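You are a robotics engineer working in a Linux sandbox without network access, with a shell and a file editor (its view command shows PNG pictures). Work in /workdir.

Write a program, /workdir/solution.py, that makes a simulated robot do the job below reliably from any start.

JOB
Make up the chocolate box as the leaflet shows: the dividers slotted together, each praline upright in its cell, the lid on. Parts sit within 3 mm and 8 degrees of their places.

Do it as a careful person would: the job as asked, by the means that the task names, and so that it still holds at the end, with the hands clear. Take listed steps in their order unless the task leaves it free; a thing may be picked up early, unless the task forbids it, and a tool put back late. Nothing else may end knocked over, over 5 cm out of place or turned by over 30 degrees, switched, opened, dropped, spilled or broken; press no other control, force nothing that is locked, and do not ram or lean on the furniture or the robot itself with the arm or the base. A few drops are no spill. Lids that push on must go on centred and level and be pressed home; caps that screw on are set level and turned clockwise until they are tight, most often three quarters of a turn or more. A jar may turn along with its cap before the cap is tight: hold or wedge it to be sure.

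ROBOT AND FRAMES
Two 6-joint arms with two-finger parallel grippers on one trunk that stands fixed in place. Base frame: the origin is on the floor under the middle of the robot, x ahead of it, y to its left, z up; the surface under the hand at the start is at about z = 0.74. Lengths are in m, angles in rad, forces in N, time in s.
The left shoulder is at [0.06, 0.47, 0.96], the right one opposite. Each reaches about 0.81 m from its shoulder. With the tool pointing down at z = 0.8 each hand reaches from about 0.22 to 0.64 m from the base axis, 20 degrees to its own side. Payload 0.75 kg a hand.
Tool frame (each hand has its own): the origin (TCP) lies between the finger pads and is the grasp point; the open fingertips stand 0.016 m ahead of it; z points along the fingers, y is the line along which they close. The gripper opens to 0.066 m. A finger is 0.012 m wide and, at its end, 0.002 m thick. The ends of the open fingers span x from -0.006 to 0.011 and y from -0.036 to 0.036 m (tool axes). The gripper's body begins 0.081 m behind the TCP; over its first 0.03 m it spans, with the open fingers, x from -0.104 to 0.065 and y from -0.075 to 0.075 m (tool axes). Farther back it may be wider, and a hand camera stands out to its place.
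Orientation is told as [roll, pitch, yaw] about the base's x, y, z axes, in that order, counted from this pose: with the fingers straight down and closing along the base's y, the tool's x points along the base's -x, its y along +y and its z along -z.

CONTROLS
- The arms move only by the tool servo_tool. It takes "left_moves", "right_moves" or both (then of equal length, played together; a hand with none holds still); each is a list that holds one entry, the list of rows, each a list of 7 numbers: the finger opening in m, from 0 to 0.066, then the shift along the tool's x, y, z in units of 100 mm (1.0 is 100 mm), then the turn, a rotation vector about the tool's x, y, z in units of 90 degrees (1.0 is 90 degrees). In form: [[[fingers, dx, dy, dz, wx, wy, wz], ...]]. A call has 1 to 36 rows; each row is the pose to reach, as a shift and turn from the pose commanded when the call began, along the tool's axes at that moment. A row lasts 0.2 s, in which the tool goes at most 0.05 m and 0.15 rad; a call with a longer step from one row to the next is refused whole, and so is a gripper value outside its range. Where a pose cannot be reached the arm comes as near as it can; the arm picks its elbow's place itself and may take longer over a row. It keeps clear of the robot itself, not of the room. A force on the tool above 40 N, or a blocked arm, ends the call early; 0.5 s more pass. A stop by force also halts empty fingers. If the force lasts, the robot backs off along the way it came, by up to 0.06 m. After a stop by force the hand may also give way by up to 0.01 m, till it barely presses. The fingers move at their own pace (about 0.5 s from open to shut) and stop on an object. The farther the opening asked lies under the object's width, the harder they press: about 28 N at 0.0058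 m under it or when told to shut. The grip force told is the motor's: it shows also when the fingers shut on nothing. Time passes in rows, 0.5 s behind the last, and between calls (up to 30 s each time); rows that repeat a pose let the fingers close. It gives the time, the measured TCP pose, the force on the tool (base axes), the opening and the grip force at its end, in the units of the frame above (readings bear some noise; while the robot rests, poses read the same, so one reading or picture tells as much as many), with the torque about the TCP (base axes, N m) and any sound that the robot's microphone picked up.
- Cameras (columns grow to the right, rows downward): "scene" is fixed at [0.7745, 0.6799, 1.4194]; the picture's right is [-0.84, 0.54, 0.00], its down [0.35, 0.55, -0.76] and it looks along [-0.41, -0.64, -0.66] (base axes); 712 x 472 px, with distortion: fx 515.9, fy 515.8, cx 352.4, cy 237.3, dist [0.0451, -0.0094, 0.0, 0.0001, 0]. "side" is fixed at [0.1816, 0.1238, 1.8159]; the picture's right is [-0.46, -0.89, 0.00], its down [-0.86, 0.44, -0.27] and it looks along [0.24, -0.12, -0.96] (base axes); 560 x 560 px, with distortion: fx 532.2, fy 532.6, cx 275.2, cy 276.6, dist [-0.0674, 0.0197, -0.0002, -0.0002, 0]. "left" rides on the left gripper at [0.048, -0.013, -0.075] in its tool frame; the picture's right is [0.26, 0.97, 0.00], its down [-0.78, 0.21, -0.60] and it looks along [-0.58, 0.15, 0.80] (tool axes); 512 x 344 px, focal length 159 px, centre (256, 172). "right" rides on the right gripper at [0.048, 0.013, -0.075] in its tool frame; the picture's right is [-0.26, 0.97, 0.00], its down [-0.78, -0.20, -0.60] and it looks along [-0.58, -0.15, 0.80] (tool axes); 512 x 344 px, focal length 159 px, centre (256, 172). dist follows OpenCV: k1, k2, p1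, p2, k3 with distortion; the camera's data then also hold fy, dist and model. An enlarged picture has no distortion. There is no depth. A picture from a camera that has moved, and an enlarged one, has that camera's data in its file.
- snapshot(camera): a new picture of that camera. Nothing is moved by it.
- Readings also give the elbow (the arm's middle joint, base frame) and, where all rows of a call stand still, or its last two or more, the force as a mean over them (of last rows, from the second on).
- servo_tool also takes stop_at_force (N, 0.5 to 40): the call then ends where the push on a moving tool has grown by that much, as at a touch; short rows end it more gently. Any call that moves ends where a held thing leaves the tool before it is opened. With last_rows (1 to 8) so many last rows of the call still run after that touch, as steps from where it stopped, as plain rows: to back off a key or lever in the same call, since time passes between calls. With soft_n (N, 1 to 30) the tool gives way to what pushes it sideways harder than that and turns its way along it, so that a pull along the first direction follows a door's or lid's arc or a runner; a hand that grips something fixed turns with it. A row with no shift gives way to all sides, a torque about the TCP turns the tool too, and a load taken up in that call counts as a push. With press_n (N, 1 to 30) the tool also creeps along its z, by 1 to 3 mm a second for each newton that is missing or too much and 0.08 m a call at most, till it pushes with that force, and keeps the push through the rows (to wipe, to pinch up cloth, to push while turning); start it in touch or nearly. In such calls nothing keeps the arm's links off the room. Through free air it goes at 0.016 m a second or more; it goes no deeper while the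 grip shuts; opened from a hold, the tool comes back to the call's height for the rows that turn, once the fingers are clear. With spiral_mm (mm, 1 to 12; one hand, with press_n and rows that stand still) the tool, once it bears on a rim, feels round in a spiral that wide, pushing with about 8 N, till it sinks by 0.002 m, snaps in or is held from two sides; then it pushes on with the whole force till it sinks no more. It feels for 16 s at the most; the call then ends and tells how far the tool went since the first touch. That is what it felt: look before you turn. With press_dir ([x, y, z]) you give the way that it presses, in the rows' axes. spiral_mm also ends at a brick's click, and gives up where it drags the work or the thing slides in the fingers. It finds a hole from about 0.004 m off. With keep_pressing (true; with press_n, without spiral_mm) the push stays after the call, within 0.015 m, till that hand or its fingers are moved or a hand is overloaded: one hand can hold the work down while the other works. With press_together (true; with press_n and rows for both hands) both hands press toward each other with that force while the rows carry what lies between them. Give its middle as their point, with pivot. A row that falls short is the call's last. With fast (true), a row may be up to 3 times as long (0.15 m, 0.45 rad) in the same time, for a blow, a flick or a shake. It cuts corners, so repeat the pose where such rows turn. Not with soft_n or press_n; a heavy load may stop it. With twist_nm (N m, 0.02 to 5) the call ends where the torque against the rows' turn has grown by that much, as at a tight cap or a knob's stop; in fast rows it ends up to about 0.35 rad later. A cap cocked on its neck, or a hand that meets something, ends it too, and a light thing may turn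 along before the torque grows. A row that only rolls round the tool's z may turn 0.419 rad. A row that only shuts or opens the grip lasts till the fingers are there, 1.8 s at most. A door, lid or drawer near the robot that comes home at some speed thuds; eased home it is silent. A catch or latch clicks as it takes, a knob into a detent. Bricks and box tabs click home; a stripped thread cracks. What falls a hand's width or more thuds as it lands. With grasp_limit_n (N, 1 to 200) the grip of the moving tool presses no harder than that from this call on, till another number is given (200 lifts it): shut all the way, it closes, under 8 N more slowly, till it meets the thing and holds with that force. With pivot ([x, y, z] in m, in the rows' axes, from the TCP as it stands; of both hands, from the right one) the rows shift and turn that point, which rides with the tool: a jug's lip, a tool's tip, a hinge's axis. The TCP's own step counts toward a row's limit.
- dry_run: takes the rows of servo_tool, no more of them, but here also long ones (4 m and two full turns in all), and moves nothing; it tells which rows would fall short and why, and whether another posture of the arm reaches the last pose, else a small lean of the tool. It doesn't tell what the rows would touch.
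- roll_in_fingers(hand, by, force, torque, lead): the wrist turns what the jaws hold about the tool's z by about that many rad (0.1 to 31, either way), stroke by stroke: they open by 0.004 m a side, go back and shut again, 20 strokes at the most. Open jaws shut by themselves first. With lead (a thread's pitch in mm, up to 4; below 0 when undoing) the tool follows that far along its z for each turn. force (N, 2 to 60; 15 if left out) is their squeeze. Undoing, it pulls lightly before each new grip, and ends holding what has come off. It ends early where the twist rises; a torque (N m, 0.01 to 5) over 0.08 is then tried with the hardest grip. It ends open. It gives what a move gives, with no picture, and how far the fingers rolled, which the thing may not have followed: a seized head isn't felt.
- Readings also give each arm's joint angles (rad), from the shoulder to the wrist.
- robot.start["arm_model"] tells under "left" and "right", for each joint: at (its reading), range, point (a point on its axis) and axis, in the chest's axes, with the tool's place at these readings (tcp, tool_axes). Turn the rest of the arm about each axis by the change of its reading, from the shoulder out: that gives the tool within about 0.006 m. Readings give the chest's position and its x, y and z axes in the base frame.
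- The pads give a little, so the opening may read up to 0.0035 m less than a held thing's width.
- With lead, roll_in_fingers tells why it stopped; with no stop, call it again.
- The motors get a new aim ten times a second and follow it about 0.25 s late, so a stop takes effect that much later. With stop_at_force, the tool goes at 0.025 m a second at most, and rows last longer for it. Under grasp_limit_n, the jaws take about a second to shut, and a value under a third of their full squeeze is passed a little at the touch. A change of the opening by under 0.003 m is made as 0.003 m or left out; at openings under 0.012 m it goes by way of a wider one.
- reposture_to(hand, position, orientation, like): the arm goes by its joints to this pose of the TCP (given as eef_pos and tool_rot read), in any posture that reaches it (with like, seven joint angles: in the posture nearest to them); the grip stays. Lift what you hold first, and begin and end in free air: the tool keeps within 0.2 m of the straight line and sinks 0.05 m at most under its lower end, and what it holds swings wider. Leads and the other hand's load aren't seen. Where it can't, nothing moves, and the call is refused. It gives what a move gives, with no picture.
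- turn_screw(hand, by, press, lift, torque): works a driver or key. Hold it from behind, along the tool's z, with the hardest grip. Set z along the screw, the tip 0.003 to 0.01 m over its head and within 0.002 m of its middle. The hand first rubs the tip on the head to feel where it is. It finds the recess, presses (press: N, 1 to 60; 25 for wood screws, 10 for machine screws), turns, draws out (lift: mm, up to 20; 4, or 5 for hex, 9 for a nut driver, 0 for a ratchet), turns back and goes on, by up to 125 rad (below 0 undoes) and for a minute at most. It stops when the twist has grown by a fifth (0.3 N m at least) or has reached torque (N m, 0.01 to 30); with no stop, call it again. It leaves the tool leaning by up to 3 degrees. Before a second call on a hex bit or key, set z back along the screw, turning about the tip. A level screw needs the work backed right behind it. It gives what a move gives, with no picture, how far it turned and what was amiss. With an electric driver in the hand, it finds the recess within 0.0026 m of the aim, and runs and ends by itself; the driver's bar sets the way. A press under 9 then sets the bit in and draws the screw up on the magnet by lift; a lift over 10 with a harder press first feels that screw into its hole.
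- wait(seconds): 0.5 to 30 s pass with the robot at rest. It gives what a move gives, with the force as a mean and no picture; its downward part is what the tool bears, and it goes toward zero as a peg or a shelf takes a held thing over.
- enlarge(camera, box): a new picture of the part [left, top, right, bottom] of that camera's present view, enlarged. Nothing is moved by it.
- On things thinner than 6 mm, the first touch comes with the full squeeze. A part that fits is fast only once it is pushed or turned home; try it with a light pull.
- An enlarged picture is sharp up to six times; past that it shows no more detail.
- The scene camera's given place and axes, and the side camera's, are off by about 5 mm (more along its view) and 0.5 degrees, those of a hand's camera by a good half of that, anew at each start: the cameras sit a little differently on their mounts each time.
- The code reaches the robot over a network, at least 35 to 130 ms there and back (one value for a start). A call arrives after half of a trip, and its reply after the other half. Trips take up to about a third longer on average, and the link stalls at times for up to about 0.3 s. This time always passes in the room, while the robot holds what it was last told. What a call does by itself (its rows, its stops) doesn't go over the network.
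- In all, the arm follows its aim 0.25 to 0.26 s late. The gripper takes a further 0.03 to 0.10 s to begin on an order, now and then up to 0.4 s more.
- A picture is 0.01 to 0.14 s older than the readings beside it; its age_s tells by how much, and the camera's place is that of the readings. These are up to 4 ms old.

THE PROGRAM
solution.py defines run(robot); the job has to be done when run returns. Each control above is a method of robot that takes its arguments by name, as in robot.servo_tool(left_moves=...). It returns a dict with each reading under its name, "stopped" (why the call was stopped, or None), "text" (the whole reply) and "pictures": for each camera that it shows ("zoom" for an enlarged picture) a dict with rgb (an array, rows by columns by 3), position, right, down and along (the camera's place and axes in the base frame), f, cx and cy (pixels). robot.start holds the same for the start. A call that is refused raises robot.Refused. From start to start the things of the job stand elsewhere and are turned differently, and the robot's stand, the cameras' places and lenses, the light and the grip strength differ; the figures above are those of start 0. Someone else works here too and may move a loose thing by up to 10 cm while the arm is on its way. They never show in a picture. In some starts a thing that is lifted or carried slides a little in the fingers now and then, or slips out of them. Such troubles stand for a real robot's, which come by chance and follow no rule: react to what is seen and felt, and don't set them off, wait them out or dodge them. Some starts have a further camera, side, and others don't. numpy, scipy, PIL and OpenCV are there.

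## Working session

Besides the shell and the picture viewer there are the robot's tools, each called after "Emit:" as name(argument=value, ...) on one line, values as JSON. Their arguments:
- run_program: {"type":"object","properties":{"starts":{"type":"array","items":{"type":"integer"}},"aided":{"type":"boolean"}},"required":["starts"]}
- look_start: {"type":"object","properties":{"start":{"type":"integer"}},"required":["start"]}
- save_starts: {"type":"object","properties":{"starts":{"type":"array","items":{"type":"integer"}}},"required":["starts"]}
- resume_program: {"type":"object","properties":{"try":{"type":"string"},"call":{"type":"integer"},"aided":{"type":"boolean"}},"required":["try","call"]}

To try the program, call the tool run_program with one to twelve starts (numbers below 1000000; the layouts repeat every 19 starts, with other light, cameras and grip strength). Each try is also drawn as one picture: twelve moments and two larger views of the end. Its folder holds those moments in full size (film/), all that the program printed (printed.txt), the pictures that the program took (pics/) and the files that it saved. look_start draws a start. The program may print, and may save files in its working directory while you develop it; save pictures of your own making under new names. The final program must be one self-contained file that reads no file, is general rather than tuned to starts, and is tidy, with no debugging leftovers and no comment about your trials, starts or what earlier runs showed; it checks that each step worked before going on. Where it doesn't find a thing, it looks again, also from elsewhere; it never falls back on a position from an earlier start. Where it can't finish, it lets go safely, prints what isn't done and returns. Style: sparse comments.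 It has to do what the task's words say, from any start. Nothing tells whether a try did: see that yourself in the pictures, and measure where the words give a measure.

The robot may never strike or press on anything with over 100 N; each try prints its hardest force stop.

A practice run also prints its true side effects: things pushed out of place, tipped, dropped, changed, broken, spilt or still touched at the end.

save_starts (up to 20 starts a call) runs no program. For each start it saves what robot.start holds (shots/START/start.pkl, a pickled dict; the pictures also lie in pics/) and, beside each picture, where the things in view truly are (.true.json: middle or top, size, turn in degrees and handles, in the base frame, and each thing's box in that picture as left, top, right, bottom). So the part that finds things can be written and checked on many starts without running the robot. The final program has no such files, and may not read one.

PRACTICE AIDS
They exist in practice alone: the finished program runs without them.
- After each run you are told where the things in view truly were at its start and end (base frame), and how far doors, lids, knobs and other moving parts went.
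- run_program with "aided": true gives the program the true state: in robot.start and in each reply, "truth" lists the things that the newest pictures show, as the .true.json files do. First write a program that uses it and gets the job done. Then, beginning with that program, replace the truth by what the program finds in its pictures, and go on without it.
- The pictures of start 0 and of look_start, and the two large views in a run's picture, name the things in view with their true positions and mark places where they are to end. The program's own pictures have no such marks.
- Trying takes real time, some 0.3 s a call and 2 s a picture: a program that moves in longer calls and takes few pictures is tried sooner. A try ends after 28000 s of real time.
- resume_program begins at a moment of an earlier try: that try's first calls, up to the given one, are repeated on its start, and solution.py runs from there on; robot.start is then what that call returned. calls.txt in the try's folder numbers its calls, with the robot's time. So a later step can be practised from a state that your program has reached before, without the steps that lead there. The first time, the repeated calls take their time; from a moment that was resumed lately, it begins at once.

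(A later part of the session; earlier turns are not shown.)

```bash
cd /workdir && cat src/40_arm.py src/50_find.py
```

```text
# ---------------------------------------------------------------- arms

JOINTS = [0, 1, 3, 4, 5, 6]
WIDE = 0.066
WRIST = np.array([0, 0, -0.2])
BASE_FRONT, BASE_TOP, POST, TRUNK = 0.19, 0.855, 0.13, 0.14


class Chain:
    """Kinematics of one arm."""

    def __init__(self, start, side):
        model = start["arm_model"][side]
        chest = Pose(start["chest position"], Rotation.from_matrix(np.array(start["chest axes"]).T).as_matrix())
        self.rest, self.limits = np.array(model["at"])[JOINTS], np.array(model["range"])[JOINTS]
        self.points = chest @ np.array(model["point"])[JOINTS]
        axes = np.array(model["axis"])[JOINTS] @ chest.R.T
        self.axes = axes / np.linalg.norm(axes, axis=1, keepdims=True)
        self.tool = chest @ Pose(model["tcp"], Rotation.from_matrix(np.array(model["tool_axes"]).T).as_matrix())
        self.shoulder = self.points[1]

    def frames(self, q):
        frames = [Pose()]
        for axis, point, angle in zip(self.axes, self.points, q - self.rest):
            R = turn(axis * angle)
            frames.append(frames[-1] @ Pose(point - R @ point, R))
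        return frames

    def pose(self, q):
        return self.frames(q)[-1] @ self.tool

    def joints(self, goal, seed=None):
        if seed is None:
            swing, way = heading(goal @ WRIST - self.shoulder), self.axes[0, 2]
            q = np.array([way * swing, 0.5, 1.3, 0, 1.3, wrap(way * (swing + np.pi / 2 - heading(goal.R[:, 1])))])
        else:
            q = np.array(seed)
        for _ in range(40):
            frames = self.frames(q)
            pose = frames[-1] @ self.tool
            miss = np.r_[goal.p - pose.p, turn_of(goal.R @ pose.R.T)]
            if np.abs(miss).max() < 1e-6:
                if seed is None:
                    q[5] = wrap(q[5])
                return q
            axes = np.array([f.R @ axis for f, axis in zip(frames, self.axes)])
            points = np.array([f @ point for f, point in zip(frames, self.points)])
            slopes = np.c_[np.cross(axes, pose.p - points), axes].T
            change = np.linalg.solve(slopes.T @ slopes + 1e-6 * np.eye(6), slopes.T @ miss)
            q += change * min(1, 0.4 / np.abs(change).max())
        return None


class Arm:
    """Moves by true poses: offsets hold the calibration; the aim leads each joint by its sag and friction."""

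    def __init__(self, robot, side):
        self.robot, self.side, self.chain = robot, side, Chain(robot.start, side)
        self.outward = np.sign(self.chain.shoulder[1])
        self.offsets, self.way, self.learned = np.zeros(6), np.zeros(6), np.zeros((2, 6))
        self.opening = WIDE
        self.read(robot.start)
        self.lens = View(robot.start["pictures"][side])
        self.given_mount = self.mount = self.chain.pose(self.q).inv @ self.lens.pose
        self.anchor()

    def read(self, reply):
        R = Rotation.from_euler("xyz", reply[self.side + "_tool_rot"]).as_matrix() @ pointing_down(0)
        self.q = np.array(reply[self.side + "_joint angles"])[JOINTS]
        exact = self.chain.joints(Pose(reply[self.side + "_eef_pos"], R), self.q)
        self.q = self.q if exact is None else exact
        self.gap = reply[self.side + "_finger_gap"]
        self.force = np.array(reply[self.side + "_wrist_force"])
        self.reply = reply

    @property
    def pose(self):
        return self.chain.pose(self.q + self.offsets)

    @property
    def camera(self):
        return self.pose @ self.mount

    def lead(self, q, way):
        out = norm((self.chain.pose(q) @ WRIST - self.chain.shoulder)[:2]) - 0.4
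        sag = np.array([0, -0.8 - 3.3 * out, -0.48, 0, 0, 0])
        friction = np.array([0.1, 0.75 + 1.5 * out, 0.32, 0.2, 0.27, 0.22])
        return (sag + way * friction) * DEG + ((1 - way) * self.learned[0] + (1 + way) * self.learned[1]) / 2

    def bearing(self, point):
        return heading(point - self.chain.shoulder)

    def stretch(self, pose):
        return norm(pose @ WRIST - self.chain.shoulder)

    def can(self, pose, most=0.58):
        """Whether the pose is within easy reach, clear of the robot's body and of the wrist's singular posture."""
        hand = pose @ HAND_POINTS
        at_body = (np.hypot(*(hand - self.chain.shoulder).T[:2]) < POST) | (np.hypot(*hand.T[:2]) < TRUNK)
        if self.stretch(pose) > most or (at_body | (hand[:, 0] < BASE_FRONT) & (hand[:, 2] < BASE_TOP)).any():
            return False
        q = self.chain.joints(pose)
        spare = np.array([0.12, 0.04, 0.12, 0.12, 0.12, 0.12])
        return q is not None and q[4] > 0.15 and bool((((q - self.offsets)[:, None] - self.chain.limits) * [1, -1] > spare[:, None]).all())

    def hulls(self):
        pose, frames = self.pose, self.chain.frames(self.q + self.offsets)
        cube = np.array(cuboid(*[(-0.045, 0.045)] * 3))
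        forearm = np.vstack([frames[3] @ self.chain.points[2] + cube, pose @ WRIST + cube])
        return [pose @ hull for hull in finger_hulls(self.gap) + HAND_HULLS] + [forearm]

    def play(self, aims, **options):
        """Plays joint aims as rows; tells whether they ran to their end."""
        for first in range(0, len(aims), 36):
            origin, rows = self.chain.pose(self.aim).inv, []
            for self.aim in aims[first:first + 36]:
                step = (origin @ self.chain.pose(self.aim)).vector
                rows.append([float(v) for v in (self.opening, *step[:3] * 10, *step[3:] * 2 / np.pi)])
            self.read(self.robot.servo_tool(**{self.side + "_moves": [rows]}, **options))
            shortfall = max(map(float, re.findall(r"short by ([\d.]+) m", self.reply["text"])), default=0)
            if 'out of reach' in self.reply['text']: log('SHORTFALL',[l for l in self.reply['text'].splitlines() if 'reach' in l])  #DBG
            if self.reply["stopped"] or shortfall > 2.5 * MM:
                log('STOP',self.side,self.reply["stopped"],self.force,self.reply['t'],self.pose)  #DBG
                return False
        return True

    def send(self, aims, **options):
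        if not self.play(aims, **options):
            reason = self.reply["stopped"] or "out of reach"
            self.back_off()
            raise Stopped(f"the {self.side} arm was stopped: {reason}")

    def anchor(self):
        """Rows count from a command that cannot be read; this sets it outright."""
        self.aim = self.q + self.lead(self.q, self.way)
        pose = self.chain.pose(self.aim)
        angles = Rotation.from_matrix(pose.R @ pointing_down(0)).as_euler("xyz")
        before=self.q  #DBG
        with suppress(self.robot.Refused):
            self.read(self.robot.reposture_to(hand=self.side, position=pose.p.tolist(), orientation=angles.tolist(),
                                              like=list(self.reply[self.side + "_joint angles"])))
        log('anchor',self.side,((self.q-before)/DEG).round(1),(self.learned/DEG).round(1).tolist(),self.reply['stopped'])  #DBG

    def back_off(self):
        start = self.aim = self.q
        end = self.chain.joints(self.chain.pose(start) + UP * 0.04, start)
        self.play([start + (end - start) * k / 6 for k in range(1, 7)] if end is not None else [start])
        self.way = np.sign(self.q - start) * (np.abs(self.q - start) > 0.3 * DEG)
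        self.anchor()

    def learn(self, before):
        lag = self.aim - self.q - self.lead(self.q, self.way)
        for row, way in zip(self.learned, (-1, 1)):
            row += 0.3 * np.clip(lag, -0.6 * DEG, 0.6 * DEG) * (self.way == way) * ((self.q - before) * way > 0.25 * DEG)

    def follow(self, path, **options):
        """Leads the joints along these true angles."""
        aims, aim, at, before = [], self.aim, self.q.copy(), self.q
        for q in path:
            q = q - self.offsets
            go = np.abs(q - at) > 0.1 * DEG
            self.way, at = np.where(go, np.sign(q - at), self.way), np.where(go, q, at)
            last, aim = aim, np.where(go, q + self.lead(q, self.way), aim)
            count = self.rows_between(last, aim, 0.048, 0.145)
            aims += [last + (aim - last) * k / count for k in range(1, count + 1)]
        self.send(aims, **options)
        self.learn(before)

    def rows_between(self, a, b, shift, angle):
        for count in range(1, 200):
            poses = [self.chain.pose(a + (b - a) * k / count) for k in range(count + 1)]
            steps = np.array([(p.inv @ q).vector for p, q in zip(poses, poses[1:])])
            over = max(np.linalg.norm(steps[:, :3], axis=1).max() / shift, np.linalg.norm(steps[:, 3:], axis=1).max() / angle)
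            if over <= 1:
                break
        return count

    def line(self, *goals, step=0.02, **options):
        path, q, at = [], self.q + self.offsets, self.pose
        for goal in goals:
            spin = turn_of(goal.R @ at.R.T)
            count = int(max(norm(goal.p - at.p) / step, norm(spin) / min(0.12, 12 * step))) + 1
            for k in np.arange(1, count + 1) / count:
                q = self.chain.joints(Pose(at.p + (goal.p - at.p) * k, turn(spin * k) @ at.R), q)
                if q is None:
                    raise Trouble("a place is out of reach")
                path.append(q)
            at = goal
        self.follow(path, **options)

    def slopes(self, point):
        """How each joint moves a point of the tool outward, sideways and up, and how it turns the tool about z."""
        frames = self.chain.frames(self.q + self.offsets)
        axes = np.array([f.R @ axis for f, axis in zip(frames, self.chain.axes)])
        pivots = np.array([f @ pivot for f, pivot in zip(frames, self.chain.points)])
        R = about_z(self.bearing(self.pose.p))
        return np.c_[np.cross(axes, self.pose @ point - pivots) @ R, axes[:, 2]].T, R

    def trim(self, goal, point=(0, 0, 0), within=(0.6, 0.6, 1.2), tries=16):
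        """Brings a point of the tool within so many mm (outward, sideways, up) of its goal.

        The joints stick and slip by about a millimetre, so it tries repeatedly and with as few as will do."""
        within, extra = np.r_[np.array(within) * MM, 0.7 * DEG], np.zeros(6)
        trail=[]  #DBG
        for attempt in range(tries + 1):
            slopes, R = self.slopes(point)
            miss = np.r_[(goal @ point - self.pose @ point) @ R, turn_of(goal.R @ self.pose.R.T)[2]]
            trail.append(miss[:3]*1e3)  #DBG
            good = (np.abs(miss) < within * max(1, 2 * attempt / tries)).all()
            if good or attempt == tries or norm(miss[:3]) > 0.02:
                log('     trim',attempt,good,(miss/[MM,MM,MM,DEG]).round(1),np.min(trail,0).round(1),np.max(trail,0).round(1))  #DBG
                return good
            joints = np.array([4 if abs(slopes[0, 4]) > 0.11 else 2, 0, 1, 5])
            change, active = np.zeros(6), np.zeros(4, bool)
            for _ in range(3):
                active |= np.abs(miss - slopes @ change) > 0.9 * within
                change[joints[active]] = np.linalg.lstsq(slopes[active][:, joints[active]], miss[active], rcond=0.02)[0]
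            change *= min(1, 1.5 * DEG / np.abs(change).max())
            before, self.way = self.q, np.sign(change)
            extra *= np.sign(extra) == self.way
            self.send([self.q + 0.8 * change + extra + self.lead(self.q, self.way)])
            self.learn(before)
            stuck = (self.q - before) * self.way < 0.35 * np.abs(change)
            extra = stuck * np.clip(extra + self.way * np.array([0.07, 0.14, 0.1, 0, 0.13, 0.15]) * DEG, -DEG, DEG)

    def swing(self, goal, step=0.035, **options):
        a, b = self.q + self.offsets, self.chain.joints(goal)
        if b is None:
            raise Trouble("a place is out of reach")
        count = self.rows_between(a, b, step, 4 * step)
        self.follow([a + (b - a) * k / count for k in range(1, count + 1)], **options)

    def carry(self, goal):
        """Across at the greater of the two heights."""
        height = max(self.pose.p[2], goal.p[2])
        self.line(self.pose + UP * (height - self.pose.p[2]))
        self.swing(goal + UP * (height - goal.p[2]), step=0.025)
        self.line(goal)

    def grip(self, opening, **options):
        self.opening = opening
        self.send([self.aim], **options)

    def relax(self, opening, **options):
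        """Moves the fingers with the joints aimed at the middle of their friction, where they creep least."""
        self.opening, self.way = opening, np.zeros(6)
        self.send([self.q + self.lead(self.q, self.way)], **options)

# ---------------------------------------------------------------- finding things on the table

CELL = 2 * MM
GRID = np.dstack(np.meshgrid(np.arange(0.16, 0.78, CELL), np.arange(-0.68, 0.76, CELL), indexing="ij"))
STANDING = (0.02, 0.02, 0.5 * MM, 0.003, 0.003, 0.2)
FREE = (0.02, 0.02, 0.02, 0.08, 0.08, 0.2)


def rectified(view, z):
    """The picture as seen from above at height z, and how much each cell of it counts."""
    points = np.dstack([GRID, np.full(GRID.shape[:2], z)])
    pixels, depth = view.project(points), view.depth(points)
    steep = (view.pose.p[2] - z) / np.linalg.norm(points - view.pose.p, axis=-1)
    detail = np.minimum(view.f * CELL / np.maximum(depth, 0.05), 1.5)
    return view.colours(pixels), view.shows(pixels) * (depth > 0.05) * (steep > 0.4) * detail ** 2 * steep ** 3


def overhead(views, z, *measures):
    totals, weights = np.zeros((len(measures), *GRID.shape[:2])), 1e-3
    for view in views:
        rgb, weight = rectified(view, z)
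        for total, measure in zip(totals, measures):
            total += weight * (measure(rgb) if callable(measure) else likeness(rgb, measure))
        weights = weights + weight
    return (totals / weights).astype(np.float32)


def footprint(pose, length, width):
    local = (GRID - pose.p[:2]) @ pose.R[:2, :2]
    return (np.abs(local) < np.array([length, width]) * MM / 2).all(-1)


def matches(score, z, count, apart, yaws=np.arange(0, 180, 5) * DEG):
    """Best places of a pattern; score gets a function that averages a map over a zone of the pattern."""
    x, y = np.meshgrid(*[np.arange(-55, 56) * CELL / MM] * 2, indexing="ij")
    best, best_yaw = np.full(GRID.shape[:2], -9.0), np.zeros(GRID.shape[:2])
    for yaw in yaws:
        u, v = np.abs(x * np.cos(yaw) + y * np.sin(yaw)), np.abs(y * np.cos(yaw) - x * np.sin(yaw))

        def mean(layer, zone):
            mask = zone(u, v).astype(np.float32)
            return cv2.filter2D(layer, -1, mask / mask.sum(), borderType=cv2.BORDER_CONSTANT)

        mean.yaw = yaw
        value = score(mean)
        best_yaw[value > best] = yaw
        best = np.maximum(best, value)
    found = []
    for _ in range(count):
        at = np.unravel_index(best.argmax(), best.shape)
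        found.append((float(best[at]), flat(*GRID[at], z, best_yaw[at])))
        best[np.linalg.norm(GRID - GRID[at], axis=-1) < apart] = -9
    return found


def border(length, width, inner, outer):
    def zone(u, v):
        beyond = np.maximum(u - length / 2, v - width / 2)
        return (beyond > inner) & (beyond < outer)
    return zone


def ribbon(u, v):
    return (u < 80) & (v < 7)


def box_candidates(views, packed=False):
    red, gold = overhead(views, TABLE + RIM / 2, RED, GOLD)

    def score(mean):
        value = mean(red, border(163, 83, -5, 3)) - mean(red, border(163, 83, 15, 25))
        return value if packed else value - mean(red + gold, lambda u, v: (u < 55) & (v < 15))

    return [pose for value, pose in matches(score, TABLE, 3, 0.06) if value > 0.2]


def lid_candidates(views):
    red, gold = overhead(views, BOARD + LID_HEIGHT, RED, GOLD)

    def score(mean):
        return np.minimum(mean(gold, ribbon) - mean(gold, lambda u, v: (u < 80) & (v > 22) & (v < 38)),
                          2 * (mean(red, border(168, 88, -4, 1)) - mean(red, border(168, 88, 15, 25))))

    return [pose for value, pose in matches(score, BOARD, 2, 0.06) if value > 0.2]


def divider_candidates(views, length, clear):
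    gold, mat = overhead(views, BOARD + DIVIDER_HEIGHT - MM, GOLD, MAT)
    gold = ramp(gold, 0.04, 0.2) * clear

    def beside(u, v):
        return (u < length / 2) & (v > 15) & (v < 22)

    def score(mean):
        def strip(low, high):
            return mean(gold, lambda u, v: (u >= low) & (u < high) & (v < 2.1))

        along = np.min([strip(k * length / 6, (k + 1) * length / 6) for k in range(3)], 0)
        return (along - strip(length / 2 + 3, length / 2 + 13) - mean(gold, beside)) * ramp(mean(mat, beside), 0.1, 0.4)

    log('div',[(round(v,2),(p.p[:2]*1e3).astype(int).tolist()) for v,p in matches(score, BOARD, 2 if length>100 else 5, 0.04, np.arange(0, 180, 3) * DEG)])  #DBG
    return [pose for value, pose in matches(score, BOARD, 3, 0.04, np.arange(0, 180, 3) * DEG) if value > 0.55]


def oddness(rgb):
    """How much a place differs from the ground around it."""
    ground = cv2.medianBlur(rgb.astype(np.uint8), 31) + 12.0
    change = np.log((rgb + 12.0) / ground)
    tint = np.linalg.norm(change - change.mean(-1, keepdims=True), axis=-1)
    return np.maximum.reduce([ramp(tint, 0.15, 0.3), ramp(change.mean(-1), -0.45, -0.75), ramp(change[..., 2], 0.1, 0.3)])


def praline_candidates(views, clear):
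    odd = overhead(views, TABLE + 0.018, oddness)[0]

    def score(mean):
        return (mean(odd, lambda u, v: np.hypot(u, v) < 12) - 1.5 * mean(odd, lambda u, v: np.abs(np.hypot(u, v) - 21) < 2)) * clear

    return [pose.p for value, pose in matches(score, TABLE + 0.014, 14, 0.022, [0]) if value > 0.3]


def ground_marks(views):
    """Where the mats lie, and what the leaflet covers: it is lighter and less yellow than the wood around it."""
    grey, green, blue = overhead(views, BOARD, MAT, lambda rgb: rgb[..., 1], lambda rgb: rgb[..., 2])
    wood = ((grey < 0.1) & (green > 30) & (GRID[..., 0] > 0.35)).astype(np.float32)
    green, blue = (light * cv2.GaussianBlur(wood, (0, 0), 35) / (cv2.GaussianBlur(wood * light, (0, 0), 35) + 1e-6) for light in (green, blue))
    paper = cv2.morphologyEx(((green > 1.08) & (blue > 1.1 * green)).astype(np.uint8), cv2.MORPH_OPEN, np.ones((3, 3)))
    _, labels, sizes, _ = cv2.connectedComponentsWithStats(paper * (GRID[..., 0] > 0.56))
    leaflet = (labels > 0) & (sizes[labels, cv2.CC_STAT_WIDTH] * CELL > 0.15) & np.isin(labels, labels[GRID[..., 0] > 0.68])
    return cv2.morphologyEx((grey > 0.5).astype(np.uint8), cv2.MORPH_OPEN, np.ones((7, 7))) > 0, np.maximum.accumulate(leaflet)


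def table_front(views):
    """How far each place lies behind the table's front edge."""
    colours = np.log(np.dstack(overhead(views, TABLE, *[lambda rgb, k=k: rgb[..., k] for k in range(3)])) + 12)
    jump = np.linalg.norm(colours[3:] - colours[:-3], axis=-1)
    columns = np.flatnonzero(np.abs(GRID[0, :, 1]) < 0.6)
    slopes, rows = np.arange(-4, 5) * 0.01, np.arange(10, 100)
    shifts = np.round(slopes[:, None] * GRID[0, columns, 1] / CELL).astype(int)
    score = np.percentile(jump[np.maximum(rows[:, None, None] + shifts, 0), columns], 35, axis=-1)
    last = np.flatnonzero(score.max(1) > 0.3 * score.max())[-1]
    score[:max(last - 3, 0)] = 0
    row, slope = np.unravel_index(score.argmax(), score.shape)
    return GRID[..., 0] - GRID[rows[row] + 2, 0, 0] - slopes[slope] * GRID[..., 1]
```

```bash
cd /workdir && cat src/55_pralines_seen.py src/60_cell.py
```

```text
def along_axis(p, axis):
    """A pose with this z axis."""
    spin = np.cross(UP, axis)
    return Pose(p, turn(spin / (norm(spin) + 1e-9) * np.arccos(np.clip(axis[2], -1, 1))) if axis[2] > -0.9999 else turn([np.pi, 0, 0]))


def directions(count):
    z, angle = np.linspace(1, -1, count), np.arange(count) * 2.39996
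    return np.c_[np.sqrt(1 - z * z) * np.cos(angle), np.sqrt(1 - z * z) * np.sin(angle), z]


class Patch:
    """The part of a view around a point, seen straight on, rated for cup and for each dome."""

    SIDE, GRAIN = 84, 0.7 * MM

    def __init__(self, view, point):
        self.eye, distance = view.pose.p, norm(point - view.pose.p)
        self.pose = along_axis(self.eye, (point - self.eye) / distance)
        self.f = distance / self.GRAIN
        u = (np.arange(2 * self.SIDE) - self.SIDE + 0.5) / 2 / self.f
        pixels = view.project(self.pose @ (np.dstack([*np.meshgrid(u, u), np.ones((len(u), len(u)))]) * distance))
        rgb, shown = view.colours(pixels), view.shows(pixels)
        pale = likeness(rgb, WHITE)
        ground = np.percentile(pale[shown & (np.hypot(*np.meshgrid(u, u)) * distance > 0.02)], 70) if shown.mean() > 0.5 else 9
        maps = {stuff: likeness(rgb, stuff) for stuff in (CUP, RED, GOLD, BLUE)}
        coloured = np.maximum.reduce(list(maps.values()))
        maps[WHITE] = 0.35 * (1 - coloured) + 0.65 * ramp(pale - ground, 0.1, 0.3) * (1 - coloured)
        for stuff in (RED, GOLD, BLUE):
            maps[stuff] = np.maximum(maps[stuff], 0.5 * ramp(rgb.max(-1), 215, 245) * ramp(pale - ground, 0.1, 0.3))
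        self.maps = {stuff: cv2.resize(((2 * like - 1) * shown).astype(np.float32), (self.SIDE,) * 2, interpolation=cv2.INTER_AREA)
                     for stuff, like in maps.items()}

    def masks(self, colour, pose):
        """Where the cup and the dome would show."""
        cup, dome = masks = np.zeros((2, self.SIDE, self.SIDE), np.uint8)
        for mask, part in zip(masks, PRALINE[colour]):
            q = self.pose.inv @ (pose @ part.corners)
            pixels = q[:, :2] / q[:, 2:] * self.f + (self.SIDE - 1) / 2
            cv2.fillConvexPoly(mask, cv2.convexHull(np.round(pixels * 8).astype(np.int32)), 1, cv2.LINE_8, 3)
        if (self.eye - pose.p) @ pose.R[:, 2] > 0:
            return cup > dome, dome > 0
        return cup > 0, dome > cup

    def score(self, colour, pose):
        cup, dome = self.masks(colour, pose)
        return (self.maps[CUP][cup].sum() + self.maps[colour][dome].sum()) * (self.GRAIN / (12.3 * MM)) ** 2 / np.pi

    def match(self, colour, pose):
        """Best score with the praline shifted across the view, and the ray to it there."""
        edge = self.SIDE // 2 - 24
        scores = sum(cv2.matchTemplate(self.maps[stuff], mask[edge:-edge, edge:-edge].astype(np.float32), cv2.TM_CCORR)
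                     for stuff, mask in zip((CUP, colour), self.masks(colour, pose)))
        _, best, _, at = cv2.minMaxLoc(scores)
        return best, self.pose.R @ np.r_[(np.array(at) - edge) / self.f, 1]


def nearest_point(eyes, rays, guess):
    """Where the rays meet, leaning on the guess's height."""
    rows = [np.eye(3) - np.outer(ray, ray) / (ray @ ray) for ray in rays]
    prior = np.diag([1e-6, 1e-6, 0.02])
    return np.linalg.solve(sum(rows) + prior, sum(row @ eye for row, eye in zip(rows, eyes)) + prior @ guess)


class Praline:
    """Colour and pose of the praline near a point; real tells whether there is one."""

    def __init__(self, views, point, colours=tuple(DOMES), axes=directions(120), height=5 * MM, others=()):
        patches, found = [Patch(view, point) for view in views], []
        for colour in colours:
            for axis in axes:
                scores, rays = zip(*[patch.match(colour, along_axis(point, axis)) for patch in patches])
                found.append((sum(scores), colour, axis, rays))
        found.sort(key=lambda each: -each[0])
        self.quality = -9
        for _, colour, axis, rays in found[:4]:
            guess = along_axis(nearest_point([patch.eye for patch in patches], rays, point), axis)
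            fit = Fit(views, PRALINE[colour], guess, [CUP, colour], (height, height, height, 0.2, 0.2, 1e-3), (2.5, 1.5, 1), 2 * MM, others)
            quality = np.mean([patch.score(colour, fit.pose) for patch in patches])
            if quality > self.quality:
                self.quality, self.colour, self.pose, self.fit = quality, colour, fit.pose, fit
        self.real = self.quality > 0.45 and self.fit.share > 0.25 or self.fit.share > 0.65


# ---------------------------------------------------------------- the robot at its table

HIGH = 0.87
CALIBRATION_VIEWS = [(0, 0, 0, 0.27), (0.5, 0, 0.8, 0.2), (0.5, 0.25, -1.0, 0.28), (0, 0.1, -1.5, 0.25),
                     (-0.5, 0, -0.8, 0.2), (-0.5, 0.25, 1.0, 0.28), (0, 0.1, 1.5, 0.2), (0, 0.35, 0, 0.22)]


def lowest(pose):
    return min((pose @ hull)[:, 2].min() for hull in HAND_HULLS + finger_hulls(WIDE))


def corners(shape, pose):
    return pose @ np.vstack([part.corners for part in shape])


def level(pose, z):
    return flat(*pose.p[:2], z, pose.yaw)


def turned_like(pose, model):
    """The one of a symmetric thing's two poses that lies nearer to the model's."""
    return pose if pose.R[:, 0] @ model.R[:, 0] >= 0 else pose @ flat(0, 0, 0, np.pi)


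class Cell:
    def __init__(self, robot):
        self.robot = robot
        self.left, self.right = self.arms = [Arm(robot, side) for side in ("left", "right")]
        self.fixed_cameras = [name for name in ("scene", "side") if name in robot.start["pictures"]]
        self.box = None

    def view_of(self, picture, arm=None):
        view = View(picture)
        if arm:
            view.q = arm.chain.joints(view.pose @ arm.given_mount.inv, arm.q)
            view.q = arm.q if view.q is None else view.q
            view.pose = arm.chain.pose(view.q + arm.offsets) @ arm.mount
        self.mask(view, arm)
        PICS.append(dict(picture,rgb=cv2.imencode('.png',picture['rgb'],[16,6])[1],pose=(view.pose.p,view.pose.R),hidden=cv2.imencode('.png',view.hidden)[1],tag=(getattr(self,'tag',''),arm and arm.side),arms=[(a.pose.p,a.pose.R,a.gap) for a in self.arms])); view.n=len(PICS)-1  #DBG
        return view

    def mask(self, view, arm):
        view.hidden[:] = 0
        for each in self.arms:
            hulls = [view.pose @ arm.mount.inv @ hull for hull in finger_hulls(arm.gap)] if each is arm else each.hulls()
            for hull in hulls:
                if view.depth(hull).min() > (-1 if each is arm else 0):
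                    view.paint(view.hidden, hull)

    def look(self, arm):
        return self.view_of(self.robot.snapshot(camera=arm.side)["pictures"][arm.side], arm)

    def look_fixed(self):
        return [self.view_of(self.robot.snapshot(camera=name)["pictures"][name]) for name in self.fixed_cameras]

    def zoom(self, arm, points, margin=8 * MM):
        lens = arm.lens
        lens.pose = arm.camera
        depth = np.maximum(lens.depth(points), 0.04)[:, None]
        pixels, spare = lens.project(points), margin * lens.f / depth
        low, high = np.clip((pixels - spare).min(0), 0, lens.size), np.clip((pixels + spare).max(0), 0, lens.size)
        half = lens.size / 2 * np.clip(((high - low) / lens.size).max(), 1 / 6, 1)
        middle = np.clip((low + high) / 2, half, lens.size - half)
        box = [int(round(v)) for v in (*(middle - half), *(middle + half))]
        return self.view_of(self.robot.enlarge(camera=arm.side, box=box)["pictures"]["zoom"], arm)

    def viewpoint(self, arm, target, distance, side=0.0, slant=0.0, roll=0.0, ahead=0.15):
        """A pose from which the hand's camera sees the target; more slanted and farther off as the reach demands."""
        for far in distance * np.array([1, 1.25, 1.55, 1.9]):
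            spot, poses = arm.mount.p + far * np.array([-np.sin(ahead), 0, np.cos(ahead)]), []
            for lean in np.arange(0, 1.2, 0.05):
                R = about_z(arm.bearing(target) + side) @ turn([0, -lean, 0]) @ pointing_down(roll)
                pose = Pose(target - R @ spot, R)
                if len(poses) <= round(slant / 0.05) and lowest(pose) > TABLE + 0.065 and arm.can(pose, 0.57):
                    poses.append(pose)
            if poses:
                return poses[-1]
        return None

    def travel(self, arm, goal, **options):
        """Up, across and down, clear of everything on the table."""
        reach = 0.015 if min(lowest(goal), lowest(arm.pose)) < TABLE + 0.055 else 0.1
        if norm((goal.p - arm.pose.p)[:2]) < reach and norm(turn_of(goal.R @ arm.pose.R.T)) < 0.15:
            return arm.line(goal, **options)
        self.rise(arm)
        arm.swing(goal + UP * max(0, HIGH - 0.05 - lowest(goal)))
        if lowest(goal) < HIGH - 0.05:
            arm.line(goal, **options)

    def visit(self, arm, pose):
        """Goes to a viewpoint, if there is one; tells whether the hand got there."""
        try:
            return pose is not None and not self.travel(arm, pose)
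        except Stopped:
            return False

    def rise(self, arm):
        missing = HIGH - 0.05 - lowest(arm.pose)
        if missing > 5 * MM:
            arm.line(arm.pose + UP * missing)

    def park(self, arm):
        pose = Pose(arm.chain.shoulder + [0.25, 0, 0.02], pointing_down(0))
        if norm(pose.p - arm.pose.p) > 0.03:
            self.travel(arm, pose)

    def calibrate(self):
        """Finds the box, and from several views of it the joints' offsets and the cameras' mounts."""
        for arm in self.arms:
            self.park(arm)
        candidates = box_candidates(self.look_fixed())
        for _ in range(7):
            for arm in self.arms:
                arm.offsets, arm.mount = np.zeros(6), arm.given_mount
            candidates = candidates or box_candidates(self.survey())
            if candidates:
                self.box, sightings = candidates.pop(0), []
                # The last round shows that the box has not been moved meanwhile.
                rounds = (self.left, 8, 5), (self.right, 8, 5), (self.left, 2, 1)
                if all(self.calibrate_arm(arm, sightings, views) >= needed for arm, views, needed in rounds):
                    return
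                candidates = box_candidates(self.look_fixed()) if len(sightings) > 2 else candidates
        raise Trouble("the box is not found")

    def calibrate_arm(self, arm, sightings, count):
        """Adds sightings of the box; tells how many of them agree with the rest."""
        tips, before, misfit = [], len(sightings), np.zeros(0)
        for number, (side, slant, roll, distance) in enumerate(CALIBRATION_VIEWS[:count]):
            if not self.visit(arm, self.viewpoint(arm, self.box.p + UP * RIM / 2, distance, side, slant, roll)):
                continue
            if count > 2 and len(tips) < 3:
                tips.append(self.zoom(arm, corners(fingertips(arm.gap), arm.pose + arm.pose.R[:, 2] * 0.008), 0))
                self.find_fingertips(arm, tips)
            view = self.look(arm)
            guesses = [self.box] if len(sightings) > before else [c for c in box_candidates([view]) if norm(c.p - self.box.p) < 0.13]
            fits = [Fit([view], BOX, turned_like(guess, self.box), [RED], FREE, (20, 12, 6, 3), 4 * MM) for guess in guesses]
            fit = max(fits, key=lambda f: f.share, default=None)
            log('cal',arm.side,number,view.n,fit and (fit.pose,round(fit.share,2)))  #DBG
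            if fit and fit.share > 0.5:
                view = self.zoom(arm, corners(BOX, fit.pose))
                fit = Fit([view], BOX, fit.pose, [RED], FREE, (4, 2, 1))
                log('   ',view.n,fit.pose,round(fit.share,2),fit.count)  #DBG
                if fit.share > 0.7 and fit.count > 150:
                    spread = np.linalg.inv(fit.info + 1e-3 * np.eye(6)) + np.diag([0.4 * MM] * 3 + [0.08 * DEG] * 3) ** 2
                    sightings.append((arm, view.q, view.pose.inv @ fit.pose, np.linalg.cholesky(np.linalg.inv(spread)).T))
                    misfit = self.adjust(sightings)
                    log('    misfit',misfit.round(1))  #DBG
            if number >= 2 and len(sightings) == before or (misfit > 8).any():
                break
        self.park(arm)
        return 0 if (misfit > 8).any() else (misfit[before:] < 3).sum()

    def find_fingertips(self, arm, views):
        for view in views:
            view.pose = arm.given_mount
            view.hidden[:] = 1
            for s in (-1, 1):
                view.paint(view.hidden, np.array(cuboid((-14, 18), (s * (arm.gap * 500 - 8), s * (arm.gap * 500 + 12)), (3, 24))) * MM, 0)
        fit = Fit(views, fingertips(arm.gap), Pose(), [DARK], [4 * MM] * 3 + [1e-4] * 3, (5, 3, 1.5, 1), 0.7 * MM)
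        log('tips',fit.pose,round(fit.share,2))  #DBG
        arm.mount_guess = (fit.pose.inv @ arm.given_mount, 0.4 * MM) if fit.share > 0.6 else (arm.given_mount, 3 * MM)

    def adjust(self, sightings):
        arms = [arm for arm in self.arms if any(s[0] is arm for s in sightings)]
        scale = np.concatenate([[3 * DEG] * 6 + [arm.mount_guess[1]] * 3 + [0.3 * DEG] * 3 for arm in arms] + [[0.1, 0.1, 0.5]])
        guess = self.box

        def misses(x):
            values = x * scale
            for arm, own in zip(arms, values[:-3].reshape(-1, 12)):
                arm.offsets, arm.mount = own[:6], moved(own[6:]) @ arm.mount_guess[0]
            self.box = flat(*(guess.p[:2] + values[-3:-1]), TABLE, guess.yaw + values[-1])
            return np.concatenate([weight @ ((arm.chain.pose(q + arm.offsets) @ arm.mount @ seen).inv @ self.box).vector
                                   for arm, q, seen, weight in sightings] + [x])

        x = least_squares(misses, np.zeros(len(scale)), loss="soft_l1", f_scale=2, diff_step=None, ftol=1e-4).x
        return np.sqrt((misses(x)[:-len(x)].reshape(-1, 6) ** 2).mean(1))

    def survey(self, arms=None):
        views = []
        for arm in arms or self.arms:
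            for x, y in ((0.3, 0.52), (0.5, 0.52), (0.54, 0.28), (0.4, 0.36), (0.26, 0.33), (0.27, 0.17), (0.34, 0.04), (0.52, 0.05)):
                if self.visit(arm, self.viewpoint(arm, np.array([x, y * arm.outward, TABLE]), 0.3)):
                    views.append(self.look(arm))
            self.park(arm)
        return views
```

```bash
cd /workdir && cat src/75_dividers.py
```

```text
# ---------------------------------------------------------------- dividers

LONG_PLACE = flat(0, 0, FLOOR, 0)
SHORT_PLACES = [flat(x * MM, 0, FLOOR, np.pi / 2) for x in (0, 40, -40)]
IN_HOLDER = (1 * MM, 2 * MM, 0.5 * MM, 1.5 * DEG, 0.1 * DEG, 1.5 * DEG)
IN_HAND = (4 * MM, 0.5 * MM, 4 * MM, 2 * DEG, 4 * DEG, 0.5 * DEG)
KNOWN_IN_HAND = (0.3 * MM, 0.4 * MM, 0.2 * MM, 0.3 * DEG, 0.2 * DEG, 0.4 * DEG)
IN_BOX = (0.5 * MM, 3 * MM, 3 * MM, 2 * DEG, 1 * DEG, 3 * DEG)
ENTRY = RIM - FLOOR


def shifted(pose, lengthwise=(0,), up=(0,)):
    return [pose @ Pose([x * MM, 0, z * MM]) for x in lengthwise for z in up]


def drawn_to_end(view, pose):
    """A short divider's pose, slid lengthwise to where the view shows its nearer end."""
    shifts, end = np.arange(-20, 20, 0.05) * MM, np.sign((pose.inv @ view.pose.p)[0]) * SHORT.length / 2 * MM
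    at, beyond = view.project(pose @ [[x, 0, DIVIDER_HEIGHT] for x in (end, end + np.sign(end) * MM)])
    scale = norm(beyond - at)
    edge, found = find_edges(view, at[None], (beyond - at)[None] / scale, GOLD, 14 * scale)
    misses = view.project(pose @ [[end + x, 0, DIVIDER_HEIGHT] for x in shifts]) - edge
    return pose @ Pose([shifts[np.linalg.norm(misses, axis=1).argmin()] * found[0], 0, 0])


class DividerStep:
    """The left hand sets one divider, watched by the right hand's camera."""

    def __init__(self, table, kind, place):
        self.table, self.arm, self.kind, self.place = table, table.left, kind, place
        self.held, self.inside, self.lost_at = None, False, None
        self.strict, self.bias, self.along, self.depth = 3, np.zeros(3), kind.along, kind.depth

    def run(self):
        for _ in range(16):
            try:
                if self.holds():
                    if self.enter():
                        self.seat()
                elif not self.inside:
                    self.fetch()
                elif self.correct():
                    return self.table.packed.append((self.kind, self.place))
            except Stopped:
                self.lost_at = self.arm.pose.p
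        raise Trouble("a divider could not be set")

    def grasp(self, pose):
        arm = self.arm
        tool = level(pose, pose.p[2]) @ pinch(self.along, 0, DIVIDER_HEIGHT - self.depth, 0)
        lean = np.clip((arm.stretch(tool) - 0.58) / 0.2, 0, 0.07)
        R = turn(np.cross(tool.p - arm.chain.shoulder, UP) / arm.stretch(tool) * lean)
        return Pose(tool @ [0, 0, TIP], R @ tool.R) @ Pose([0, 0, -TIP])

    def handy(self, pose):
        """The way round in which the hand best reaches it."""
        ways = [way for way in both_ways(pose) if self.arm.can(self.grasp(way) + UP * 0.04, 0.6)]
        if not ways:
            raise Trouble("a divider is out of reach")
        return min(ways, key=lambda way: abs(wrap(way.yaw - self.arm.bearing(way.p))))

    def pinch(self, pose):
        arm, goal = self.arm, self.grasp(pose)
        arm.opening = 0.016
        arm.line(goal + UP * 0.012, goal, step=0.006)
        arm.trim(goal, (0, 0, TIP), (0.8, 0.8, 1.2), 8)
        self.held = Pose((arm.pose.inv @ pose).p * [1, 0, 1], goal.R.T @ level(pose, 0).R)
        arm.grip(0, grasp_limit_n=200)
        log('pinched',round(arm.gap*1e3,2),arm.pose.inv@pose)  #DBG
        return self.holds()

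    def holds(self):
        return self.arm.opening == 0 and 0.2 * MM < self.arm.gap < 3.5 * MM

    def let_go(self):
        arm = self.arm
        arm.grip(0.014)
        arm.line(arm.pose + UP * 0.016, arm.pose + UP * 0.046, step=0.008)

    def fetch(self):
        table, arm, kind = self.table, self.arm, self.kind
        if self.lost_at is not None or not table.dividers[kind]:
            self.search(arm.chain.shoulder + [0.38, -0.15, 0] if self.lost_at is None else self.lost_at)
        pose = self.handy(table.dividers[kind].pop())
        self.lost_at = pose.p
        arm.opening = 0.036
        table.travel(arm, self.grasp(pose) + UP * 0.05)
        for shifts, sigma, reach in ((range(-21, 22, 7), STANDING, (8, 4, 2, 1)), ((0,), IN_HOLDER, (3, 1.5, 1))):
            view = table.zoom(arm, corners(kind, pose), (8 + max(shifts)) * MM)
            fit = Fit.best([view], [*kind, *kind.holder], shifted(pose, shifts), [SHINE, GOLD], sigma, reach)
            log('close',view.n,fit.pose,round(fit.share,2),fit.count); keep(view,[(kind,fit.pose)],[fit])  #DBG
            if fit.share < 0.4:
                return
            pose = fit.pose
            arm.line(self.grasp(pose) + UP * 0.02, step=0.01)
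        if self.pinch(pose):
            arm.line(arm.pose + UP * 0.012, step=0.006)
        else:
            self.let_go()

    def search(self, near):
        self.arm.opening = WIDE
        for views in self.table.searches(self.arm, np.r_[near[:2], TABLE]):
            self.table.find_dividers(views, self.kind)
            if self.table.dividers[self.kind]:
                return self.table.station()
        raise Trouble("a divider is not found")

    def tool(self, height, askew=0):
        return self.table.box @ (self.place + self.bias) @ flat(0, 0, height, askew * self.kind.skew) @ self.held.inv

    def fit(self, views, guesses, sigma):
        table = self.table
        others = [(BOX, table.box)] + [(kind, table.box @ place) for kind, place in table.packed
                                       if kind is not self.kind or norm(place.p - self.place.p) > MM]
        fit = Fit.best(views, self.kind, guesses, [SHINE, GOLD], sigma, others=others)
        log('  fit: hand',self.arm.pose.inv@fit.pose,'place',(table.box@self.place).inv@turned_like(fit.pose,table.box@self.place),round(fit.share,2),fit.count,self.arm.force); [keep(v,[(self.kind,fit.pose)],[fit]) for v in views]  #DBG
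        return fit

    def measure(self, sigma):
        """Measures the box and the divider in the hand; tells whether both were seen."""
        guess = self.arm.pose @ self.held
        views = self.table.watch([(self.kind, guess)])
        if not views:
            return False
        fit = self.fit_held(views, [guess], sigma)
        if fit.share < 0.6 and sigma is IN_HAND:
            tilted = [guess @ moved([0, 0, 0, 0, angle * DEG, 0]) for angle in (-8, 0, 8)]
            lengthwise = (-12, -6, 0, 6, 12) if self.kind is LONG else (0,)
            slid = self.fit_held(views, [pose for each in tilted for pose in shifted(each, lengthwise, (0, -5, 5))], sigma)
            fit = slid if slid.share > fit.share + 0.05 else fit
        if fit.share > 0.4:
            self.held = self.arm.pose.inv @ fit.pose
        if self.kind is SHORT:
            self.find_slot(views)
        return True

    def fit_held(self, views, guesses, sigma):
        if self.kind is SHORT:
            sigma = (0.2 * MM, *sigma[1:])
            guesses = [drawn_to_end(views[0], self.fit(views, guesses, sigma).pose)]
        return self.fit(views, guesses, sigma)

    def find_slot(self, views):
        """Shifts the aim toward where the long divider stands."""
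        table = self.table
        others = [(BOX, table.box), (SHORT, self.arm.pose @ self.held)] + table.contents(table.box)[1:]
        fit = Fit(views, LONG, table.box @ LONG_PLACE, [SHINE, GOLD], (0.5 * MM, 2 * MM, 0.3 * MM, 1 * DEG, 0.2 * DEG, 2 * DEG), (3, 1.5, 1), others=others)
        slot = table.box.inv @ fit.pose @ [self.place.p[0], 0, DIVIDER_HEIGHT / 2]
        log('  slot',slot*1e3,round(fit.share,2),fit.count); [keep(v,[(LONG,fit.pose)],[fit]) for v in views]  #DBG
        if fit.share > 0.5:
            self.bias = np.clip(slot - self.place.p, -1.2 * MM, 1.2 * MM) * [0.5, 1, 0]

    def choose_way(self):
        table, arm, best = self.table, self.arm, None
        for self.place in both_ways(self.place):
            tool = self.tool(0)
            cost = arm.stretch(tool) + 0.02 * tool.R[:, 0] @ (table.box.p - table.right.camera.p)
            if all(arm.can(self.tool(0.04, askew), 0.595) for askew in (0, 1)) and (best is None or cost < best[0]):
                best = cost, self.place
        if best is None:
            raise Trouble("the box is out of reach")
        self.place = best[1]

    def aim(self, height, askew, within):
        """Tells whether it got there; it backs off from what it lands on."""
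        arm, goal, middle = self.arm, self.tool(height, askew), self.held @ [0, 0, DIVIDER_HEIGHT / 2]
        arm.line(goal, step=0.004)
        if (arm.pose @ middle - goal @ middle)[2] > 4.5 * MM:
            log('  blocked',height,goal.inv@arm.pose,arm.force)  #DBG
            arm.line(arm.pose + UP * 0.004)
            return False
        arm.trim(goal, middle, within)
        return True

    def enter(self):
        """Lowers the divider askew between the walls and turns it straight there; tells whether it got in."""
        table, arm = self.table, self.arm
        low = 0.005 if self.kind is LONG else ENTRY - 0.003
        self.choose_way()
        table.travel(arm, self.tool(ENTRY + 0.012, 1))
        if not self.measure(IN_HAND):
            table.recover_box()
            return False
        self.inside = True
        return (self.aim(ENTRY + 0.003, 1, (1.2, 1.2, 1.5)) and self.measure(IN_HAND) and self.aim(ENTRY + 0.003, 1, (1.2, 1.2, 1.5))
                and self.aim(low, 1, (0.9, 0.9, 1)) and self.aim(low, 0, (0.8, 0.8, 1.2)))

    def height(self):
        return ((self.table.box @ self.place).inv @ self.arm.pose @ self.held).p[2]

    def seat(self):
        """Lowers it to the floor, a short one through the slots, and lets go; if it lands on something, lifts it out."""
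        arm = self.arm
        above = 0.0015 if self.kind is LONG else 0.0125
        for _ in range(4):
            arm.line(self.tool(above + 0.001), step=0.004)
            if self.height() > above + 0.006:
                log('  ON TOP',self.height(),arm.force)  #DBG
                return arm.line(arm.pose + UP * 0.025, step=0.005)
            self.measure(KNOWN_IN_HAND)
            if self.aim(above, 0, (0.6, 0.6, 1.2)) and self.kind is SHORT:
                arm.line(self.tool(0.006), step=0.003)
                log('  mouth',(self.table.box @ self.place).inv @ arm.pose @ self.held,arm.force)  #DBG
                arm.trim(self.tool(0.005), self.held.p, (1.2, 1.2, 1.8), 6)
                if self.height() < 0.008:
                    arm.line(self.tool(0.001), step=0.003)
            log('  seat',_,(self.table.box @ self.place).inv @ arm.pose @ self.held,arm.force,round(arm.gap*1e3,2))  #DBG
            if not self.holds() or self.height() < 0.0075:
                break
        return self.let_go() if not self.holds() or self.height() < 0.016 else arm.line(arm.pose + UP * 0.025, step=0.005)

    def outlooks(self):
        box = self.table.box
        above, aside = self.grasp(self.handy(box @ self.place)) + UP * 0.046, box.R[:, 0] * 0.055 * (self.kind is SHORT)
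        return sorted([above + aside, above + -aside], key=self.arm.stretch) + [above]

    def inspect(self):
        """Where the divider stands, from its place."""
        views = self.table.overlook(self.outlooks, [(self.kind, self.place)])
        place = self.table.box @ self.place
        turned = [place @ flat(0, 0, 0, angle * DEG) for angle in (-13, -6, 6, 13) if self.kind is SHORT]
        fit = self.fit(views, shifted(place, up=(0, 5, 10)) + turned, IN_BOX)
        return place.inv @ fit.pose if fit.share > 0.5 else None

    def correct(self):
        """Tells whether the divider sits in its place; if it is off, sets it anew."""
        miss = self.inspect()
        if miss is None:
            raise Trouble("a divider has fallen")
        aside = max(abs((miss @ [x, 0, 0.01])[1]) for x in (-0.04, 0.04))
        log(' CHECK',self.kind.length,miss,round(aside*1e3,1))  #DBG
        centred = self.kind is SHORT or aside < 1.4 * MM and (abs((miss @ [0, 0, 0.01])[1]) < 0.8 * MM or self.strict <= 0)
        if centred and aside < 2.5 * MM and miss.p[2] < 2 * MM and miss.tilt < 6 * DEG:
            return True
        self.strict -= 1
        pose = self.handy(self.table.box @ self.place @ miss)
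        self.place = turned_like(self.place, self.table.box.inv @ pose)
        self.table.travel(self.arm, self.grasp(pose) + UP * 0.03)
        if self.pinch(pose):
            self.seat()
        else:
            self.let_go()
        return False

    def straighten(self):
        """Squares a short divider again that has turned during packing; there is little room between the pralines."""
        arm, self.along, self.depth = self.arm, 10 * MM, 4.5 * MM
        for _ in range(3):
            miss = self.inspect()
            log(' SQUARE',miss,true_miss(self.table,0,self.place))  #DBG
            if miss is None or abs(miss.yaw) < 4 * DEG:
                return
            goal = self.grasp(self.handy(self.table.box @ self.place))
            arm.opening = 0.0122
            self.table.travel(arm, goal + UP * 0.03)
            for pose in (goal + UP * 0.009, goal):
                arm.line(pose, step=0.005)
                arm.trim(pose, (0, 0, TIP), (0.8, 0.6, 1), 10)
            arm.grip(0, grasp_limit_n=200)
            log('  squared',arm.gap,goal.inv@arm.pose)  #DBG
            arm.grip(0.0122)
            arm.line(arm.pose + UP * 0.016, arm.pose + UP * 0.046, step=0.008)
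```

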